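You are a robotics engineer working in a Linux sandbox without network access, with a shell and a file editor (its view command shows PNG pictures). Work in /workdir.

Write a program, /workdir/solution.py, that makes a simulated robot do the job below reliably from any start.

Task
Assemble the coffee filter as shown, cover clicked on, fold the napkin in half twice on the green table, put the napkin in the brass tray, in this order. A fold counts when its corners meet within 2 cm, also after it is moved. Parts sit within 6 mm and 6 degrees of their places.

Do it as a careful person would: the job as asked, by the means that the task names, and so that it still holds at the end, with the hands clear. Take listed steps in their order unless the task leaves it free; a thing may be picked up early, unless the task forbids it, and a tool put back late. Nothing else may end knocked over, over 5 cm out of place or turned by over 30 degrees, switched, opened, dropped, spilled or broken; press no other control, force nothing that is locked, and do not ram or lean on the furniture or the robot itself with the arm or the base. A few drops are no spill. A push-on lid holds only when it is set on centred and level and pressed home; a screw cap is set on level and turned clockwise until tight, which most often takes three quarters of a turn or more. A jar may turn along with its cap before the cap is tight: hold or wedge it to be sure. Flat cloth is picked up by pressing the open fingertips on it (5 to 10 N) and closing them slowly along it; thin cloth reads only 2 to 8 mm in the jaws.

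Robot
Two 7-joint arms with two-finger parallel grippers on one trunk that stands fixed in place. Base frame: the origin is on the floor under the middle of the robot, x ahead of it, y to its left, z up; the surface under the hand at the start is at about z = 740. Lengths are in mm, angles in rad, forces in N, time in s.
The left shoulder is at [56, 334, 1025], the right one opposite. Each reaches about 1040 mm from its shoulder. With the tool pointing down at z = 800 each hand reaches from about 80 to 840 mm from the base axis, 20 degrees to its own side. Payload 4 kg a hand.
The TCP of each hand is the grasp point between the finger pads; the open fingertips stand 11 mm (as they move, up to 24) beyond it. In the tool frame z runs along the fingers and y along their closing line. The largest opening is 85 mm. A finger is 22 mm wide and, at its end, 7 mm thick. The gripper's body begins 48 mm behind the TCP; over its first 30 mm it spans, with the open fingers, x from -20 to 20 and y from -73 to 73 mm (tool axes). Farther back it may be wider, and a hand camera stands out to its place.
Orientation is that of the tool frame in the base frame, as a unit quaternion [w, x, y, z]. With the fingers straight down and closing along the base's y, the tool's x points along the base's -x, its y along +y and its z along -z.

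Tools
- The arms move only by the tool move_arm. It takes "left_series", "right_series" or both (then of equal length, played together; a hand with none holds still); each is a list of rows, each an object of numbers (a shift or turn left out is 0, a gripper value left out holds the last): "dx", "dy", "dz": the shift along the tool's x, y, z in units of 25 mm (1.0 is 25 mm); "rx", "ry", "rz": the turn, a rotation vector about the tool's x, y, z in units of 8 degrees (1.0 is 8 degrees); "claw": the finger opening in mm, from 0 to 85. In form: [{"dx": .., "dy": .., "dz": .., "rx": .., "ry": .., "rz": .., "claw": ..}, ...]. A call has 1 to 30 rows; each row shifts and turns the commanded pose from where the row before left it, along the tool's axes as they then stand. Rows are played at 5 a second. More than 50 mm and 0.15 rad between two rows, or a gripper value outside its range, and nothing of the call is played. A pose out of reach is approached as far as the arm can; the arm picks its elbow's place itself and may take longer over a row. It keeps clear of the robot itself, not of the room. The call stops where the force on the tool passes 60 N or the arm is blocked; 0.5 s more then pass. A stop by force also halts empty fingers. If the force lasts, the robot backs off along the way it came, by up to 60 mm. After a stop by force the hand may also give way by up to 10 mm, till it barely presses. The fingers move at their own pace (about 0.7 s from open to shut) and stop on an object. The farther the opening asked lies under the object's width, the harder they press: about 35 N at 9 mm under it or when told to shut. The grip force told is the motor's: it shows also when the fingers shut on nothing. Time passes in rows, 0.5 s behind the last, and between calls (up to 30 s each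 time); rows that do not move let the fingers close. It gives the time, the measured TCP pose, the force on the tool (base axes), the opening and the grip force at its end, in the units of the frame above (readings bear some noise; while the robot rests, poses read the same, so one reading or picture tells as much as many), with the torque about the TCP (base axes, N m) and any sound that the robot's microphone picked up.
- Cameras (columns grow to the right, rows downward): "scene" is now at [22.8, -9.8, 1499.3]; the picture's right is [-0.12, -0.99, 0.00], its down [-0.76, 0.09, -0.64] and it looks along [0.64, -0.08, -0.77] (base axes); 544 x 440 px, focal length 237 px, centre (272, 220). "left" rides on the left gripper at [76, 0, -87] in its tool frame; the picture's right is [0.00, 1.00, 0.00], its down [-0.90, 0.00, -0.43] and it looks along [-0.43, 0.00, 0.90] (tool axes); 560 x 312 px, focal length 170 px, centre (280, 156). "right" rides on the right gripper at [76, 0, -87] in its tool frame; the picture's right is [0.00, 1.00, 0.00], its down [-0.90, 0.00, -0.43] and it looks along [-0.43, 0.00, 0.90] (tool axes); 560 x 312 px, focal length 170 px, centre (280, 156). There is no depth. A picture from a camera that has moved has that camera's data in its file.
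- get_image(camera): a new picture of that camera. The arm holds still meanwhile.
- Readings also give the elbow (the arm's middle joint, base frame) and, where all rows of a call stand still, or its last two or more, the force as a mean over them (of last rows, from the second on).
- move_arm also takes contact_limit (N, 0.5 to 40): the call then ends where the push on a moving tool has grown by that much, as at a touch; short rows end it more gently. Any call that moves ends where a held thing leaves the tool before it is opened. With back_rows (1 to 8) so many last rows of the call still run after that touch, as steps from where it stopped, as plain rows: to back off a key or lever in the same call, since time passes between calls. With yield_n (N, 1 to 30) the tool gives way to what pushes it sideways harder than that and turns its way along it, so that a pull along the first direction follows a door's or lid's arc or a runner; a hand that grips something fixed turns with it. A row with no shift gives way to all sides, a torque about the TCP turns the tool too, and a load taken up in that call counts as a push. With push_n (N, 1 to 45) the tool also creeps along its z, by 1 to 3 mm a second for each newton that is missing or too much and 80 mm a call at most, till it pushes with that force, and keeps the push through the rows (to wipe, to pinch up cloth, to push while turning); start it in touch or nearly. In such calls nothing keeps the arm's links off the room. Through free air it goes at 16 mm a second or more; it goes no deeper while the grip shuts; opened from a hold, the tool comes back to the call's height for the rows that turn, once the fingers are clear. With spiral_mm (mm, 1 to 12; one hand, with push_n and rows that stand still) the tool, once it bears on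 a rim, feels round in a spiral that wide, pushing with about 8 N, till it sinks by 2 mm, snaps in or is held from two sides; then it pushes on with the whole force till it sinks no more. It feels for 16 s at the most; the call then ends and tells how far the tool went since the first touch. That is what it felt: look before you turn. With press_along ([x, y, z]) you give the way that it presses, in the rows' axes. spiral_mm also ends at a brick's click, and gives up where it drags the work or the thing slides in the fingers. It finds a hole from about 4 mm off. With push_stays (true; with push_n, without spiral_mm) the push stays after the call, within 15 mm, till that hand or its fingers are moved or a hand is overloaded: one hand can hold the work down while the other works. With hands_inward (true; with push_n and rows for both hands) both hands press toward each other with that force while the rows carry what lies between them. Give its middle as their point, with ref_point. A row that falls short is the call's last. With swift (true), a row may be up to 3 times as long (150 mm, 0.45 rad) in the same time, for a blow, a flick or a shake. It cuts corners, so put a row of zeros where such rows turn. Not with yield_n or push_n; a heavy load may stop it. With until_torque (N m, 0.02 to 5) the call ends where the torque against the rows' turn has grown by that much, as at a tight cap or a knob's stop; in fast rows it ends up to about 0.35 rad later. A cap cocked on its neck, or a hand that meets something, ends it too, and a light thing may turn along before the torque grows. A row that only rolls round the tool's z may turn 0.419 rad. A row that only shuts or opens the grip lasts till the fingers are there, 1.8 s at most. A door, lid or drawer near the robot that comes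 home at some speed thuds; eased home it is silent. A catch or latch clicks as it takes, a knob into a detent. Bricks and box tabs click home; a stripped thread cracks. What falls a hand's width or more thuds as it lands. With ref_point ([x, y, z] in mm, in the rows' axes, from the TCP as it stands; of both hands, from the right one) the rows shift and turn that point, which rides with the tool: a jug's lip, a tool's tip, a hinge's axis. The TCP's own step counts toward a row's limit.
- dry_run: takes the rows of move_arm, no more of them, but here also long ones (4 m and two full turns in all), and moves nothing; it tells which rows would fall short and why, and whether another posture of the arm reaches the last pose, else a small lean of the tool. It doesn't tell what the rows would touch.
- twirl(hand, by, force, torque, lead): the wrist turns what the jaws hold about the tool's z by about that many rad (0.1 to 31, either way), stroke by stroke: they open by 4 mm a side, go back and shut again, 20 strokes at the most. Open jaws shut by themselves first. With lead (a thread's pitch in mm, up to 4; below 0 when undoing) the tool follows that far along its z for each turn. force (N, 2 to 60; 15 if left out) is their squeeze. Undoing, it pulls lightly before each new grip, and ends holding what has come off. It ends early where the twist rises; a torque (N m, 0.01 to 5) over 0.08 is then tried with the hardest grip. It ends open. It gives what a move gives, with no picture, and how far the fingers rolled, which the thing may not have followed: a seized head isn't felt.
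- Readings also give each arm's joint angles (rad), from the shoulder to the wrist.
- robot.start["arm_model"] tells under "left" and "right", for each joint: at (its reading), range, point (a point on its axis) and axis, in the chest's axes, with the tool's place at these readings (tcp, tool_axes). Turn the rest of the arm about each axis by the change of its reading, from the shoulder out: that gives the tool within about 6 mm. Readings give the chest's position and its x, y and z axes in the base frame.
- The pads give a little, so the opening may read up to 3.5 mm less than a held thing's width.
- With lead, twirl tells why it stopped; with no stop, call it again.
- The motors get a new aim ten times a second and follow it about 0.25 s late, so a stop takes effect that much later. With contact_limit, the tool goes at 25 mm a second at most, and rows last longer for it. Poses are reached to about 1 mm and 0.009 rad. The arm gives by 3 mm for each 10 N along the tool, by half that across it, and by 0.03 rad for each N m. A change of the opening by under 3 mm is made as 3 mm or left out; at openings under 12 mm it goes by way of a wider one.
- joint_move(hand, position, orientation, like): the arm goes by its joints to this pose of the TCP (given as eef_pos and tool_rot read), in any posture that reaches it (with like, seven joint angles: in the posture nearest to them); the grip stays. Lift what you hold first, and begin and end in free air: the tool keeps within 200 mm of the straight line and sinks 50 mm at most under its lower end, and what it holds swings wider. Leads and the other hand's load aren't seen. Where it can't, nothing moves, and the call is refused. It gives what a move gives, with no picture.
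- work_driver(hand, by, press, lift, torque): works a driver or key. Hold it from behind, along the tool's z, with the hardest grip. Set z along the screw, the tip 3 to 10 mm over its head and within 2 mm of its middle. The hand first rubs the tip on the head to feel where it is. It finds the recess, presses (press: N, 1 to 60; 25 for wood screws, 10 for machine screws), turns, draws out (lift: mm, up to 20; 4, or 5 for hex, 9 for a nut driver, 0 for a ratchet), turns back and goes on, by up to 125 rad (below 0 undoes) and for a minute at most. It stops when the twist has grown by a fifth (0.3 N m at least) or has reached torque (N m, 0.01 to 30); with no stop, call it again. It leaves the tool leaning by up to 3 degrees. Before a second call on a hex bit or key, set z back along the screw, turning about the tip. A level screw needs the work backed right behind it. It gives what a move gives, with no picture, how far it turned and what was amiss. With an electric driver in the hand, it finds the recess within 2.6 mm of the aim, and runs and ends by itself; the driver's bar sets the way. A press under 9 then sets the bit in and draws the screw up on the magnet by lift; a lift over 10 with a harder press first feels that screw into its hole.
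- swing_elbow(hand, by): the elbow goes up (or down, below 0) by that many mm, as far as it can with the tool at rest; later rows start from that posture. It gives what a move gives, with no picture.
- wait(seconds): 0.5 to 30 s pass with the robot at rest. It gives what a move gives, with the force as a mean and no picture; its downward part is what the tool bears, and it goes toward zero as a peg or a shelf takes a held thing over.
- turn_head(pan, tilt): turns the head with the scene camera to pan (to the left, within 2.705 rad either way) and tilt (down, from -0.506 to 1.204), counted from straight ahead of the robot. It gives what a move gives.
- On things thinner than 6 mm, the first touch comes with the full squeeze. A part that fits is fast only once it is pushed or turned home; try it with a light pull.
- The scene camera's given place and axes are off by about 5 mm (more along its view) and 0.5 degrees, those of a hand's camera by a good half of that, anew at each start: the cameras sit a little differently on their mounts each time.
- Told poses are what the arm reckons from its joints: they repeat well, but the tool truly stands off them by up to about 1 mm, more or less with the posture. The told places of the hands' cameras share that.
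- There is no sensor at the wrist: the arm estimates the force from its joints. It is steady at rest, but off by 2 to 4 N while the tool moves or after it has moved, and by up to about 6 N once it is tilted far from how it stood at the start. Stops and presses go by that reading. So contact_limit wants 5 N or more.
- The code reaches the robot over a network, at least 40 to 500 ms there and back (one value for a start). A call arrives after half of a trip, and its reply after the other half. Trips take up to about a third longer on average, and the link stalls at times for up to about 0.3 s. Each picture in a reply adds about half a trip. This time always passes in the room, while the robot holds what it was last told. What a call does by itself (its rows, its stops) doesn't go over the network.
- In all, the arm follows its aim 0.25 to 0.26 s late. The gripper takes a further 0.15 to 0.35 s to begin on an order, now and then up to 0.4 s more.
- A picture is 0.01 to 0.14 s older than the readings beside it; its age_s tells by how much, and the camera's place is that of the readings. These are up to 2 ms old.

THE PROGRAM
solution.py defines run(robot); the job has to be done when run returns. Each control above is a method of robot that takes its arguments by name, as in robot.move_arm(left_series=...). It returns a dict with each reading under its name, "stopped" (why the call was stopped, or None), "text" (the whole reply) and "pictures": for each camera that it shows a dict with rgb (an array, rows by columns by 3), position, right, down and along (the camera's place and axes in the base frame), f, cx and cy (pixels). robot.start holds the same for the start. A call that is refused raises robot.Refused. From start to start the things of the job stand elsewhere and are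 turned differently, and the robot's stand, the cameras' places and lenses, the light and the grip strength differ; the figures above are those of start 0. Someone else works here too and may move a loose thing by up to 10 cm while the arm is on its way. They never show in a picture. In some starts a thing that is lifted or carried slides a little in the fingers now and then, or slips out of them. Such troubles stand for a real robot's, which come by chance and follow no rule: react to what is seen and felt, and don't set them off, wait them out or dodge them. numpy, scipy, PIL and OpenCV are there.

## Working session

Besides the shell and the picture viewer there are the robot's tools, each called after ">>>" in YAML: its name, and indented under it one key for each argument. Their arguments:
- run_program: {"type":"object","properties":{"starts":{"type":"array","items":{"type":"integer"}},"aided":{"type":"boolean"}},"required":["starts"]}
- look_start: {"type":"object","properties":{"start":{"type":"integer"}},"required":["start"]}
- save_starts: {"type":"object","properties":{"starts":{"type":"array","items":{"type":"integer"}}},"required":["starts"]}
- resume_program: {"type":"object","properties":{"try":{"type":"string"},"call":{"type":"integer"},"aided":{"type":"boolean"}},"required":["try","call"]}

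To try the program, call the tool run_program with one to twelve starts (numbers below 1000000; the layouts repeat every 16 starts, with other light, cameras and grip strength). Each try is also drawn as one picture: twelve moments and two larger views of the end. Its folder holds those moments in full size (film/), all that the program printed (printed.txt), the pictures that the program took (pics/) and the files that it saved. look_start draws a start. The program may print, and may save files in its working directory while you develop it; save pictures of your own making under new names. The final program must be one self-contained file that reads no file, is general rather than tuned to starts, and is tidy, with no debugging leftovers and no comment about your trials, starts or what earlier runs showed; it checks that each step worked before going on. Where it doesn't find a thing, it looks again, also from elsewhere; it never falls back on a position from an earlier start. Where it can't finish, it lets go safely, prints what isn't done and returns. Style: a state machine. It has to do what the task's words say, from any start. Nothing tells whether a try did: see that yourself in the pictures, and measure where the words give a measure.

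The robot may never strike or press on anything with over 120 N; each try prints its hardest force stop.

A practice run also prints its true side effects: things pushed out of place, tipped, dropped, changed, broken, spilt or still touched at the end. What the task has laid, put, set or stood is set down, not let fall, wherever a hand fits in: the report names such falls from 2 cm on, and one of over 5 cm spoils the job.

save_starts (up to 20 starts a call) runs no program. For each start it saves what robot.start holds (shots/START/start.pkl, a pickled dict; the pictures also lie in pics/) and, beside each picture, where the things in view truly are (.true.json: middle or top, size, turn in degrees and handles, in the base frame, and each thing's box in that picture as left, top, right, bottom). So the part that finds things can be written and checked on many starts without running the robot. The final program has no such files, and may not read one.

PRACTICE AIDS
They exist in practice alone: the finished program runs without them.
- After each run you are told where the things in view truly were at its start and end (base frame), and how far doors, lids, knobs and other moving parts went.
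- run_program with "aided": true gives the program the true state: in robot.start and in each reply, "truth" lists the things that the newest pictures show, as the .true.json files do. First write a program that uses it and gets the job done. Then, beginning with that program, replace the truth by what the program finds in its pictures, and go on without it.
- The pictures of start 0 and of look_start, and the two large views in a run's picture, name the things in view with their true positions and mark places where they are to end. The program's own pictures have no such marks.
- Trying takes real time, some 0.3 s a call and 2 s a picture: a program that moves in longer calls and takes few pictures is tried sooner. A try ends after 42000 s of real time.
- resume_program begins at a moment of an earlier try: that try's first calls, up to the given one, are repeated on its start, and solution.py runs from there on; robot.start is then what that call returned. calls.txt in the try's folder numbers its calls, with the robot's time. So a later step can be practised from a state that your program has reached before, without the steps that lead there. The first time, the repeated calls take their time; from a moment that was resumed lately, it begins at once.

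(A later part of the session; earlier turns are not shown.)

View /tmp/s.png

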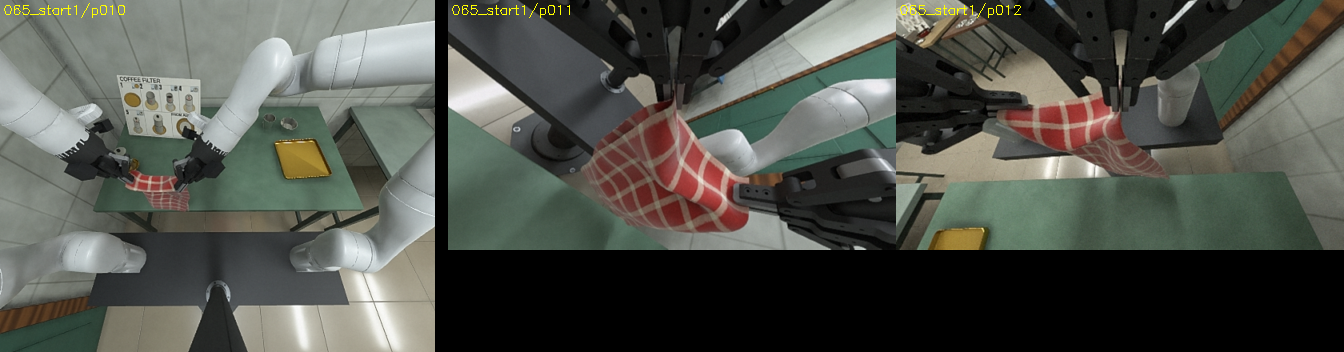

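```bash
cd /workdir; ls; wc -l src/*.py dev/*.py dev/*.sh
```

```text
__pycache__
dev
pics
runs
shots
solution.py
src
start0
   227 src/10_base.py
   144 src/20_view.py
   164 src/30_find.py
    48 src/35_cloth.py
    65 src/40_room.py
    79 src/50_job.py
   263 src/60_filter.py
   153 src/70_fold.py
   195 src/80_napkin.py
    32 src/90_run.py
    13 dev/c1.py
    29 dev/cl.py
    21 dev/e1.py
    37 dev/e10.py
    28 dev/e11.py
    39 dev/e12.py
    57 dev/e13.py
    55 dev/e14.py
    43 dev/e15.py
    19 dev/e16.py
    52 dev/e17.py
     4 dev/e18.py
    31 dev/e19.py
    53 dev/e2.py
    23 dev/e20.py
    38 dev/e21.py
    44 dev/e22.py
    72 dev/e23.py
    21 dev/e24.py
    77 dev/e25.py
    93 dev/e26.py
    26 dev/e3.py
    73 dev/e4.py
    39 dev/e5.py
    25 dev/e6.py
    32 dev/e7.py
    34 dev/e8.py
    33 dev/e9.py
    80 dev/hook.py
    26 dev/ld.py
    53 dev/lib0.py
    96 dev/lib1.py
    15 dev/mesh.py
    37 dev/mock.py
    10 dev/plan.py
    19 dev/rect.py
    18 dev/sheet.py
     7 dev/truth.py
    11 dev/which.py
    21 dev/x1.py
     2 dev/dev.sh
     7 dev/five.sh
     3 dev/mk.sh
     2 dev/nap.sh
     6 dev/res.sh
  2894 total
```

```bash
cd /workdir; cat src/10_base.py src/70_fold.py
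```

```text
"""Assemble the coffee filter, fold the napkin twice and put it in the brass tray.

The job is a state machine (class Job).  Lengths are in mm, in the robot's base frame.
"""
from collections import namedtuple
from functools import cached_property

import cv2
import numpy as np
from scipy import ndimage
from scipy.optimize import least_squares, minimize
from scipy.spatial.transform import Rotation

TABLE = 740.0
HANDS = ('left', 'right')
SIDE = {'left': 1, 'right': -1}
SHOULDER = {hand: np.array([57.0, 334.0 * SIDE[hand], 1025.0]) for hand in HANDS}
X, Y, Z = np.eye(3)
DOWN = np.diag([-1.0, 1.0, -1.0])
TRAY = 240.0  # the tray's side
HALF = 171.5  # half the napkin's side
INSET = 22.0  # how far inside its sides it is pinched


class Trouble(Exception):
    """A step did not go as planned."""


class Slipped(Trouble):
    """The held thing has left the fingers."""


# ---------------------------------------------------------------- geometry

Pose = namedtuple('Pose', 'p R claw', defaults=(None,))


def turn(axis, degrees):
    return Rotation.from_rotvec(np.radians(degrees) * np.asarray(axis, float)).as_matrix()


def rotvec(R):
    return Rotation.from_matrix(R).as_rotvec()


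def norm(v):
    return np.linalg.norm(v, axis=-1)


def unit(v):
    return v / np.linalg.norm(v)


def at(p, height):
    """The point this high over the table, straight over or under p."""
    return np.array([p[0], p[1], TABLE + height])


def flat(v):
    return np.array([v[0], v[1], 0.0])


def heading(v):
    return np.degrees(np.arctan2(v[1], v[0]))


def down(yaw, tilt=0.0):
    """Fingers down, turned by yaw; tilt leans the wrist toward the camera's side."""
    return turn(Z, yaw) @ turn(Y, -tilt) @ DOWN


def tip_length(claw):
    """How far the fingertips stand beyond the TCP at this opening."""
    return 11 + 57.15 * (np.cos(np.arcsin(claw / 114.3 - 0.092)) - 0.759)


def tip_pose(tip, R, claw=None):
    """The pose that has the shut fingertips at tip."""
    return Pose(tip - R[:, 2] * tip_length(0), R, claw)


def tip_of(pose):
    return pose.p + pose.R[:, 2] * tip_length(0)


def lower_tip_pose(tip, R, claw):
    """The pose of a leaning hand that has its lower fingertip at tip."""
    upward = R[:, 1] * np.sign(R[2, 1])
    return Pose(tip + upward * claw / 2 - R[:, 2] * tip_length(claw), R, claw)


def raised(pose, by):
    return pose._replace(p=pose.p + by * Z)


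def yaw_and_lean(R):
    """Split an orientation into its turn about the vertical and its lean."""
    axis = np.cross(-Z, R[:, 2])
    lean = axis / max(norm(axis), 1e-9) * np.degrees(np.arccos(np.clip(-R[2, 2], -1, 1)))
    return heading(-(turn(-lean, 1) @ R)[:, 0]), lean


def blend(a, b, t):
    R = a.R @ Rotation.from_rotvec(rotvec(a.R.T @ b.R) * t).as_matrix()
    return Pose(a.p + (b.p - a.p) * t, R, b.claw)


def between(poses, count=3):
    """The poses and some more on the way from each to the next."""
    return poses[:1] + [blend(a, b, (i + 1) / count) for a, b in zip(poses, poses[1:]) for i in range(count)]


def carried(pose, old, new):
    """The pose, taken along by a frame that goes from old to new."""
    R = new.R @ old.R.T
    return Pose(new.p + R @ (pose.p - old.p), R @ pose.R, pose.claw)


# ---------------------------------------------------------------- arms

class Arms:
    """Moves the hands along poses and keeps track of what they were last told."""

    def __init__(self, robot):
        self.robot = robot
        self.last = robot.start
        self.aim = {hand: self.pose(hand) for hand in HANDS}
        self.clicks = 0

    def pose(self, hand):
        w, x, y, z = self.last[hand + '_tool_rot']
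        return Pose(np.array(self.last[hand + '_eef_pos'], float), Rotation.from_quat([x, y, z, w]).as_matrix())

    def opening(self, hand):
        return self.last[hand + '_grip_width']

    def rows(self, hand, poses):
        rows, before = [], self.aim[hand]
        for pose in poses:
            shift = before.R.T @ (pose.p - before.p) / 25
            roll = np.degrees(rotvec(before.R.T @ pose.R)) / 8
            row = dict(zip(('dx', 'dy', 'dz', 'rx', 'ry', 'rz'), map(float, [*shift, *roll])))
            if pose.claw is not None:
                row['claw'] = float(pose.claw)
            rows.append(row)
            before = pose
        return rows

    def move(self, step=40.0, **given):
        """Lead each hand named through its poses, in step.  True if it ended at a touch."""
        ways = {hand: given.pop(hand) for hand in HANDS if hand in given}
        series = {hand: [] for hand in ways}
        before = {hand: self.aim[hand] for hand in ways}
        for goals in zip(*ways.values()):
            goals = dict(zip(ways, goals))
            count = max(max(norm(goal.p - before[hand].p) / step, norm(rotvec(before[hand].R.T @ goal.R)) / 0.14, 1)
                        for hand, goal in goals.items())
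            count = int(np.ceil(count - 1e-6))
            for hand, goal in goals.items():
                series[hand] += [blend(before[hand], goal, (i + 1) / count) for i in range(count)]
            before = goals
        for first in range(0, len(next(iter(series.values()))), 30):
            if self.play({hand: poses[first:first + 30] for hand, poses in series.items()}, given):
                return True
        return False

    def play(self, series, options):
        rows = {hand + '_series': self.rows(hand, poses) for hand, poses in series.items()}
        self.last = self.robot.move_arm(**rows, **options)
        text, stopped = self.last['text'], self.last['stopped']
        self.clicks += 'heard' in text and ('snap' in text or 'click' in text)
        short = 'out of reach' in text or 'would meet' in text
        for hand, poses in series.items():
            self.aim[hand] = Pose(poses[-1].p, poses[-1].R)
            if stopped or short or 'push_n' in options:
                now = self.pose(hand)
                nearest = min(poses, key=lambda pose: norm(pose.p - now.p))
                self.aim[hand] = Pose(now.p, nearest.R if norm(rotvec(nearest.R.T @ now.R)) < 0.03 else now.R)
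        if stopped and 'left the tool' in text:
            raise Slipped('it slipped from the fingers')
        if short:
            raise Trouble('a pose is out of reach')
        if stopped and 'contact_limit' not in options:
            raise Trouble('the arm was stopped')
        return bool(stopped)

    def shift(self, hand, by, claw=None, **options):
        return self.move(**{hand: [Pose(self.aim[hand].p + by, self.aim[hand].R, claw)]}, **options)

    def claw(self, hand, opening, rows=3):
        self.move(**{hand: [self.aim[hand]._replace(claw=opening)] * rows})

    def resync(self, hand):
        """In free air the hand stands where it was told, so the reading corrects the bookkeeping."""
        now = self.pose(hand)
        if norm(now.p - self.aim[hand].p) > 2.5 or norm(rotvec(now.R.T @ self.aim[hand].R)) > 0.02:
            self.aim[hand] = now

    def route(self, hand, goal, count=12, start=None):
        """Poses on the straight line to goal that turn the wrist the way its range allows."""
        start = start or self.aim[hand]
        (yaw0, lean0), (yaw1, lean1) = yaw_and_lean(start.R), yaw_and_lean(goal.R)
        wrist = np.degrees(self.last[hand + '_joint angles'][6])
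        guess = heading(start.p - SHOULDER[hand]) + 180 - SIDE[hand] * wrist
        yaw0 += 360 * np.round((guess - yaw0) / 360)
        bearing = heading(goal.p - SHOULDER[hand])
        yaw1 = bearing + (yaw1 - bearing) % 360
        return [Pose(start.p + (goal.p - start.p) * t, turn(lean0 + (lean1 - lean0) * t, 1) @ down(yaw0 + (yaw1 - yaw0) * t),
                     goal.claw) for t in np.linspace(0, 1, count + 1)[1:]]

    def travel(self, **goals):
        """Take the hands named through free air to their goals."""
        for hand in goals:
            self.resync(hand)
        count = 1
        for hand, goal in goals.items():
            way = [self.aim[hand]] + self.route(hand, goal)
            swing = sum(norm(rotvec(a.R.T @ b.R)) for a, b in zip(way, way[1:]))
            count = max(count, int(np.ceil(max(swing / 0.135, norm(goal.p - way[0].p) / 45))))
        self.move(step=48, **{hand: self.route(hand, goal, count) for hand, goal in goals.items()})

    def settle(self, hand, goal):
        """Go to goal and take out what the readings show to be left."""
        self.move(**{hand: [goal]})
        miss = goal.p - self.pose(hand).p
        if norm(miss[:2]) > 1.1:
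            self.shift(hand, 0.8 * miss)


# ---------------------------------------------------------------- the ways of the folds
#
# First fold: the napkin is pinched at both ends of its midline and lifted, so that its halves hang side by side.
# It is laid down as a strip, which is then turned till its left open corner stands over the table's edge.
# Second fold: the right hand takes that corner by its faces, the left keeps the end of the first fold; the strip
# is laid out anew and doubled.  The pack is drawn to the edge, taken by all four corners and carried to the tray.

LAID, TURNED, DOUBLED = -90.0, -30.0, -15.0  # headings of the strip's long open side
OVERHANG = {'strip': 28.0, 'pack': 28.0}
PINCH, JAWS = 44.0, 60.0  # openings before a pinch and before a grip by the faces
Plan = namedtuple('Plan', 'lean laid turned doubled last')


def frame(corner, angle):
    """The folded napkin's frame: at its open corner, x along the long open side, y toward the first fold."""
    return Pose(at(corner, 0), turn(Z, angle))


def spot(origin, along, across, height=0.0):
    return origin.p + origin.R @ [along, across, height]


def shifted(origin, along, across, height=0.0):
    return Pose(spot(origin, along, across, height), origin.R)


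def border(origin, length):
    """Points around a napkin that is folded to this length."""
    steps = np.linspace(0, 1, 9)
    return np.array([spot(origin, length * a, HALF * b, 2) for t in steps for a, b in ((t, 0), (t, 1), (0, t), (1, t))])


def leaning(lean, yaw=0.0):
    """Fingers pointing down and to the left, one above the other."""
    return turn(Z, yaw) @ turn(X, lean) @ down(180)


def pinch_pose(hand, point, angle, height):
    return Pose(at(point, height + tip_length(PINCH)), down(angle + 90 * SIDE[hand]), PINCH)


def laying_poses(hand, laid, lean, span=2 * (HALF - INSET)):
    """From hanging the napkin beyond the table's edge to laying it down as a strip, fold last."""
    along, lean, last = (31, 15, 20) if hand == 'left' else (31 + span, lean, 25)
    way = ((-29, 185, 0), (-29, 115, 0), (26, 80, 0.5), (108, 38, 1), (142, last, 1))
    return [tip_pose(spot(laid, along, across, height), turn(Y, lean * share) @ down(90 * SIDE[hand]))
            for across, height, share in way]


def withdrawn(pose):
    return pose._replace(p=pose.p - 25 * pose.R[:, 2])


def pin_pose(strip, height):
    """The right hand with its fingertips on the far end of the strip."""
    return Pose(spot(strip, 314, 44, height + tip_length(50)), strip.R @ down(-25), 50)


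def entry_poses(corner, edge, overhang):
    """From above a corner that stands over the table's edge to having the lower finger under it."""
    tip = np.array([min(corner[0] + overhang - 15, edge - 14), corner[1] + 15, 0])
    way = ((48, 60, 30), (48, 20, 33), (44, -24, 38), (0, -24, 41), (0, 6, 45))
    return [lower_tip_pose(at(tip - back * Y, height), leaning(lean), JAWS) for back, height, lean in way]


def spreading_frames(turned, doubled):
    """The way of the held end while the strip is lifted, hung beyond the table's edge and laid out from there."""
    hanging = frame(doubled.p - 22 * X, 0)
    return ([shifted(turned, along, 0, height) for along, height in ((10, 60), (60, 200), (50, 345))]
            + [raised(hanging, height) for height in (345, 335, 240)]
            + [shifted(doubled, along, 0, height) for along, height in ((30, 215), (220, 125), (240, 115))])


def doubling_frames(bottom):
    """The way of the held end back over the lying end, whose open corner is bottom."""
    return [shifted(bottom, along, 3, height) for along, height in ((160, 135), (100, 115), (35, 50), (7, 16), (2, 8))]


def drag_poses(pack, goal, height=0.0):
    """Where the lower fingertip begins and ends to draw the pack to goal without turning it."""
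    start = spot(pack, HALF / 2, HALF / 2, height) + 50 * unit(goal - pack.p)
    return [lower_tip_pose(tip, leaning(45, 20), 30) for tip in (start, start + goal - pack.p)]


def tray_poses(tray, angle):
    """The right hand's way while it lowers the hanging pack along the tray's diagonal, its sides at this heading."""
    diagonal = turn(Z, angle + 45) @ X
    way = ((150, 269), (150, 239), (100, 194), (-60, 54), (-95, 36))
    return [tip_pose(at(tray + along * diagonal, height), leaning(45, angle - DOUBLED)) for along, height in way]


def crowding(room, left=(), right=(), cloth=(), claw=20):
    """A measure of how near these poses and this cloth come to the things on the table and to the arms' limits."""
    margins = [room.gap(np.concatenate(cloth), 0) + 10] if len(cloth) else []
    for hand, poses in (('left', left), ('right', right)):
        if poses:
            margins += [room.clearance(poses, claw), reach_margin(hand, poses) + 10]
    return sum(max(25 - margin, 0) ** 2 for margin in margins)


def held_poses(laid, turned):
    """The hands on the turned strip, as if its held end lay flat on the table."""
    left = carried(laying_poses('left', laid, 0)[-1], laid, turned)
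    right = tip_pose(turned.p + [OVERHANG['strip'] - 15, 15, 0], leaning(45))
    return {'left': raised(left, -16), 'right': right}


def plan_strip(room, y):
    """Where to lay the strip and where to turn it to, and the right hand's lean as it lays it."""
    options = []
    for y_turned in np.arange(y - 200, y + 260, 15):
        turned = frame([room.edge - OVERHANG['strip'], y_turned], TURNED)
        entry = crowding(room, right=entry_poses(turned.p, room.edge, OVERHANG['strip']), claw=JAWS)
        for offset in (74, 45, 105):
            laid = frame([room.edge + 4, y_turned + offset], LAID)
            frames = between([laid, turned], 2)
            left = laying_poses('left', laid, 0)
            cost = entry + crowding(room, left + [carried(left[-1], laid, to) for to in frames],
                                    [pin_pose(to, 0) for to in frames], [border(to, 2 * HALF) for to in frames])
            cost += abs(offset - 74) + abs(laid.p[1] - HALF - y) / 10
            for lean in (45, 40, 35, 30, 25):
                right = laying_poses('right', laid, lean)
                options.append((cost + crowding(room, right=right + [withdrawn(right[-1])]) + 8 * (45 - lean), lean, laid, turned))
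    log('plan strip', min(option[0] for option in options))
    return min(options, key=lambda option: option[0])[1:]


def plan_pack(room, hands, turned):
    """Where to lay the strip out for the second fold, and where to draw the pack's corner over the edge."""
    lasts = [at([room.edge - OVERHANG['pack'], y], 0) for y in np.arange(turned.p[1] - 260, turned.p[1] + 200, 15)]
    entries = [crowding(room, right=entry_poses(last, room.edge, OVERHANG['pack']), claw=JAWS,
                        cloth=[border(frame(last, DOUBLED), HALF)]) for last in lasts]
    options = []
    for y in np.arange(turned.p[1] - 200, turned.p[1] + 50, 15):
        doubled = frame([room.edge - 40, y], DOUBLED)
        pack = shifted(doubled, 85, 35)
        frames = between(spreading_frames(turned, doubled)[2:] + doubling_frames(pack), 2)
        cost = crowding(room, cloth=[border(shifted(pack, -20, 0), HALF + 40)], claw=8,
                        **{hand: [carried(pose, turned, to) for to in frames] for hand, pose in hands.items()})
        options += [(cost + entry + abs(pack.p[1] - 40 - last[1]) + abs(y + 40 - turned.p[1]) / 10, doubled, last)
                    for last, entry in zip(lasts, entries)]
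    log('plan pack', min(option[0] for option in options))
    return min(options, key=lambda option: option[0])[1:]


def plan_tray(room, tray, angle):
    """The heading at which the pack is best laid into the tray."""
    options = [(crowding(room, right=tray_poses(tray, angle + quarter + skew), claw=16) + 5 * abs(skew) + abs(quarter) / 3,
                angle + quarter + skew) for quarter in (0, -90, 90) for skew in (0, -6, 6, -12, 12)]
    log('plan tray', min(options), angle)
    return min(options)[1]
```

```bash
cd /workdir; cat src/80_napkin.py src/90_run.py src/50_job.py
```

```text
class NapkinStates(FilterStates):
    """The states that fold the napkin twice and put it in the tray."""

    def __init__(self, robot):
        super().__init__(robot)
        self.tray = self.tray_angle = None
        self.angle = 0.0
        self.lean = self.laid = self.turned = self.last = None
        self.corner = None
        self.hands = {}

    def check_hold(self, *hands):
        nap(self)
        for hand in hands:
            if self.arms.opening(hand) < 0.8:
                raise Slipped(f'the napkin is not in the {hand} hand')

    def corner_near(self, camera, guess, sides=(60, 60)):
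        corner = fit_corner(cloth_outline(self.look(camera), guess.p, max(sides) + 60), guess, sides)
        nap(self, corner, guess)
        if corner is None:
            raise Trouble("the napkin's corner is not where it should be")
        return corner

    def locate_tray(self):
        (self.tray, self.tray_angle), view = self.look_around(lambda view: find_tray(view, self.room.edge), 'tray')
        self.room.put_tray(self.tray, self.tray_angle)

    def find_napkin(self):
        """Clear the view, and look where the tray and the napkin lie."""
        for hand in HANDS:
            self.go(hand, PARK[hand])
        self.locate_tray()
        (self.napkin, self.angle, sides), _ = self.look_around(lambda view: find_cloth(view, self.room.edge), 'napkin')
        log('cloth', self.napkin, self.angle, sides)
        return self.pinch_napkin

    def pinch_napkin(self):
        """Pinch the open napkin at both ends of its midline."""
        arms, middle, angle = self.arms, self.napkin, self.angle
        points = {hand: middle + turn(Z, angle) @ Y * SIDE[hand] * (HALF - INSET) for hand in HANDS}
        arms.travel(**{hand: pinch_pose(hand, points[hand], angle, 170) for hand in HANDS})
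        for _ in range(3):
            arms.move(**{hand: [pinch_pose(hand, points[hand], angle, 18)] for hand in HANDS})
            before = points
            points = {hand: pinch_point(cloth_outline(self.look(hand), middle, 260), middle, turn(Z, angle) @ Y * SIDE[hand])
                      for hand in HANDS}
            if any(point is None for point in points.values()):
                raise Trouble('the napkin is not where it was')
            middle, angle = (points['left'] + points['right']) / 2, heading(points['left'] - points['right']) - 90.9
            nap(self, points=points, angle=angle)
            if max(norm(points[hand] - before[hand]) for hand in HANDS) < 12:
                break
        arms.move(**{hand: [pinch_pose(hand, points[hand], angle, height) for height in (13.5, 6.5, 3)] for hand in HANDS})
        openings = [PINCH] * 3 + list(np.linspace(PINCH, 13, 7)[1:]) + [0]
        arms.move(**{hand: [arms.aim[hand]._replace(claw=claw) for claw in openings] for hand in HANDS}, push_n=8)
        self.check_hold(*HANDS)
        self.napkin, self.angle = middle, angle
        return self.lay_strip

    def lay_strip(self):
        """Lift the napkin till its halves hang side by side, and lay it down folded, wiping it over the table's edge."""
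        arms = self.arms
        self.lean, self.laid, self.turned = plan_strip(self.room, self.napkin[1])
        arms.move(**{hand: [Pose(at(arms.aim[hand].p, 70), arms.aim[hand].R)] for hand in HANDS}, step=25)
        for hand in HANDS:
            arms.resync(hand)
        self.check_hold(*HANDS)
        span = norm(arms.aim['left'].p - arms.aim['right'].p)
        back = turn(Z, self.angle) @ X * (self.room.edge - 25 - self.napkin[0])
        ways = {}
        for hand in HANDS:
            top = arms.aim[hand]._replace(p=at(arms.aim[hand].p, 204))
            ways[hand] = [top, top._replace(p=top.p + back + 5 * Z), *laying_poses(hand, self.laid, self.lean, span)]
        arms.move(**{hand: way[:4] for hand, way in ways.items()}, step=25)
        self.check_hold(*HANDS)
        arms.move(**{hand: way[4:] for hand, way in ways.items()}, step=20)
        self.check_hold(*HANDS)
        arms.claw('right', 20)
        arms.move(right=[withdrawn(arms.aim['right'])], step=25)
        self.corner = self.laid
        return self.turn_strip

    def turn_strip(self):
        """Slide the strip round, held by the left hand and pinned by the right, till its corner is over the edge."""
        arms, now = self.arms, self.corner
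        self.go('right', pin_pose(now, 45), lowest=60)
        arms.move(right=[pin_pose(now, height) for height in (13, 6, 3)])
        arms.move(right=[arms.aim['right']] * 3, push_n=7)
        count = int(norm(pin_pose(now, 0).p - pin_pose(self.turned, 0).p) / 11) + 3
        frames = [blend(now, self.turned, (1 - np.cos(t)) / 2) for t in np.linspace(0, np.pi, count + 1)[1:]]
        arms.move(**{hand: [carried(arms.aim[hand], now, to) for to in frames] for hand in HANDS})
        arms.shift('right', 20 * Z, step=20)
        self.go('right', entry_poses(self.turned.p, self.room.edge, OVERHANG['strip'])[0])
        self.corner = self.corner_near('right', self.turned, (110, 100))
        if abs(self.corner.p[0] - self.turned.p[0] + 2) > 7:
            return self.turn_strip
        return self.grip_strip

    def grip_faces(self, overhang):
        """Bring the lower finger under the overhanging corner, lift it a little and shut the upper finger on it."""
        arms = self.arms
        *way, under, lifted = entry_poses(self.corner.p, self.room.edge, overhang)
        arms.move(right=way)
        arms.move(right=[under], step=20)
        arms.move(right=[lifted], step=6)
        tip = lifted.p + lifted.R @ [0, -np.sign(lifted.R[2, 1]) * JAWS / 2, tip_length(JAWS)]
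        shut = lower_tip_pose(tip, lifted.R, 2)._replace(claw=0)
        arms.move(right=[lower_tip_pose(tip, lifted.R, claw) for claw in (50, 40, 31, 22, 13)] + [shut] * 4)
        self.check_hold('right')
        self.look('right')

    def let_go(self, lift):
        """Open the leaning right hand a little and draw its lower finger out from under the cloth."""
        arms = self.arms
        tip, R = tip_of(arms.aim['right']), arms.aim['right'].R
        back = -unit(flat(R[:, 2]))
        arms.move(right=[lower_tip_pose(tip, R, 16)] * 4
                  + [lower_tip_pose(tip + 40 * back, R, 16), lower_tip_pose(tip + 45 * back + lift * Z, R, 16)], step=12)

    def carry_end(self, frames):
        self.arms.move(**{hand: [carried(pose, self.turned, to) for to in frames] for hand, pose in self.hands.items()}, step=25)
        self.check_hold(*HANDS)

    def grip_strip(self):
        """Take both layers of the strip's open corner."""
        self.grip_faces(OVERHANG['strip'])
        self.turned = frame(self.corner.p, TURNED)
        self.hands = {hand: raised(self.arms.aim[hand], -by) for hand, by in (('left', 16), ('right', 6))}
        return self.double_strip

    def double_strip(self):
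        """Lay the strip out anew by its held end, and bring that end back onto the other."""
        arms = self.arms
        doubled, self.last = plan_pack(self.room, self.hands, self.turned)
        frames = spreading_frames(self.turned, doubled)
        self.carry_end(frames[:4])
        self.carry_end(frames[4:6])
        self.carry_end(frames[6:])
        bottom = self.corner_near('scene', frame(spot(doubled, 60, 40), DOUBLED - 5))
        self.carry_end(doubling_frames(frame(bottom.p, DOUBLED))[:2])
        bottom = self.corner_near('scene', shifted(bottom, 10, 0))
        self.carry_end(doubling_frames(frame(bottom.p, DOUBLED))[2:3])
        bottom = self.corner_near('scene', shifted(bottom, 5, 0), (40, 90))
        self.carry_end(doubling_frames(frame(bottom.p, DOUBLED))[3:])
        self.let_go(20)
        arms.claw('left', 20, rows=1)
        arms.shift('left', 40 * Z, step=20)
        self.go('left', PARK['left'])
        self.corner = bottom
        return self.draw_pack

    def draw_pack(self):
        """Press a fingertip on the pack and draw it till its open corner stands over the table's edge."""
        arms = self.arms
        self.go('right', lower_tip_pose(spot(self.corner, 0, -20, 70), leaning(25, 20), 30), lowest=70)
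        pack = self.corner_near('right', self.corner)
        self.look('scene')
        start, end = drag_poses(pack, self.last)
        arms.move(right=[raised(start, 45), raised(start, 15)], step=25)
        if not arms.move(right=[raised(start, -3)], step=4, contact_limit=6):
            raise Trouble('the pack was not felt')
        arms.move(right=[end._replace(p=at(end.p, arms.aim['right'].p[2] - TABLE))], step=8)
        arms.shift('right', 30 * Z, step=15)
        self.corner = pack._replace(p=self.last)
        return self.grip_pack

    def grip_pack(self):
        """Take all four layers of the pack's open corner."""
        self.go('right', entry_poses(self.corner.p, self.room.edge, OVERHANG['pack'])[0], lowest=70)
        nap(self, self.corner)
        self.look('right')
        self.grip_faces(OVERHANG['pack'])
        return self.carry_pack

    def carry_pack(self):
        """Lift the pack by its corner, lower it along the tray's diagonal and let go."""
        arms, start = self.arms, self.arms.aim['right']
        inward = self.corner.R @ [1, 1, 0]
        arms.move(right=[start._replace(p=start.p + by * inward + height * Z) for by, height in ((10, 50), (80, 170), (100, 260))], step=25)
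        self.check_hold('right')
        way = tray_poses(self.tray, plan_tray(self.room, self.tray, self.tray_angle))
        arms.move(right=way[:1], step=30)
        self.check_hold('right')
        for camera in ('right', 'scene'):
            log('tray again', find_tray(self.look(camera), self.room.edge), self.tray)
        arms.move(right=way[1:2], step=30)
        arms.move(right=way[2:], step=20)
        self.check_hold('right')
        self.let_go(60)
        self.go('right', PARK['right'])
        self.look('scene')
        nap(self, tray=True)


class Job(NapkinStates):
    """Runs the states; after trouble it goes on from the state that looks things over anew."""

    def run(self):
        state, setbacks = self.survey, 0
        while state:
            try:
                state = state()
            except (Trouble, self.robot.Refused) as trouble:
                print(f'{state.__name__}: {trouble}')
                if isinstance(trouble, Slipped):
                    self.held = None
                setbacks += 1
                state = self.recovery(state) if setbacks <= 20 else self.give_up()

    def recovery(self, state):
        if state == self.survey:
            return self.survey
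        return self.take_stock if hasattr(FilterStates, state.__name__) else self.find_napkin if state in (self.find_napkin, self.pinch_napkin) else None

    def give_up(self):
        try:
            self.set_down()
        except (Trouble, self.robot.Refused):
            pass
        print('not done')


def run(robot):
    Job(robot).run()


# ---------------------------------------------------------------- the state machine

PARK = {'left': Pose(at([440, 560], 270), down(270), 85), 'right': Pose(at([430, -470], 270), down(270), 85)}
HEAD_POSES = ((0.0, 1.05), (0.0, 0.85), (0.3, 0.95), (-0.3, 0.95))


class Bench:
    """What the states share: the arms, the cameras and what is known of the table."""

    def __init__(self, robot):
        self.robot = robot
        self.arms = Arms(robot)
        self.mounts = {}
        self.room = None
        self.napkin = None

    def look(self, camera):
        picture = self.robot.get_image(camera=camera)['pictures'][camera]
        hand = self.arms.pose(camera)._replace(claw=self.arms.opening(camera)) if camera in HANDS else None
        return View(camera, picture, self.mounts.get(camera, np.zeros(6)), hand)

    def look_around(self, find, what):
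        """What find makes of the scene camera's picture; the head turns elsewhere till it finds something."""
        for pan, tilt in HEAD_POSES:
            self.robot.turn_head(pan=pan, tilt=tilt)
            view = self.look('scene')
            found = find(view)
            if found is not None:
                return found, view
        raise Trouble(f'the {what} was not found')

    def go(self, hand, goal, lowest=105, load=(), ignore=()):
        """Take a hand to goal, over the things in between, at the lowest height that clears them."""
        arms = self.arms
        arms.resync(hand)
        start = arms.aim[hand]
        claw = max(arms.opening(hand), goal.claw or 0)
        options = []
        for level in TABLE + np.arange(lowest, 300, 15):
            up, over = (raised(pose, max(level - pose.p[2], 0)) for pose in (start, goal))
            way = arms.route(hand, over, 16, up)
            room = self.room.clearance(way[:-1], claw, ignore, load)
            options.append((min(room, 14) + 3 * min(reach_margin(hand, way, turning=False), 0) - level / 100, up, over))
        _, up, over = max(options, key=lambda option: option[0])
        if up.p[2] > start.p[2] + 1:
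            arms.move(**{hand: [up]})
        arms.travel(**{hand: over})
        if over.p[2] > goal.p[2] + 1:
            arms.move(**{hand: [goal]})

    def rise(self, hand, height):
        """Take a hand straight up to this height, if it is lower."""
        aim = self.arms.aim[hand]
        if aim.p[2] < TABLE + height - 1:
            self.arms.move(**{hand: [within_reach(hand, aim._replace(p=at(aim.p, height)))]})
        self.arms.resync(hand)

    def survey(self):
        """Find the napkin and the table's edge, and calibrate the cameras on the napkin's pattern."""
        arms = self.arms
        for hand in HANDS:
            self.rise(hand, 200)
        arms.travel(**PARK)
        (centre, edge), scene = self.look_around(napkin_and_edge, 'napkin')
        arms.travel(right=within_reach('right', Pose(at(centre - [40, 60, 0], 200), down(270))))
        views = [scene, self.look('right')]
        for yaw, others in ((90, dict(right=PARK['right'])), (270, {})):
            arms.travel(left=within_reach('left', Pose(at(centre + [-50, 20, 0], 200), down(yaw))), **others)
            views.append(self.look('left'))
        self.mounts = calibrate(views, centre)
        edge = table_edge(views[1:], edge, centre[1] + np.arange(-400, 400, 10))
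        log('calib', {k: np.round(v, 1).tolist() for k, v in self.mounts.items()})
        log('edge', edge, TRUTH['green table']['top'][0] - 352.5 if TRUTH else '')
        if edge is None:
            raise Trouble("the table's edge was not found")
        self.room, self.napkin = Room(edge), centre
        return self.take_stock
```

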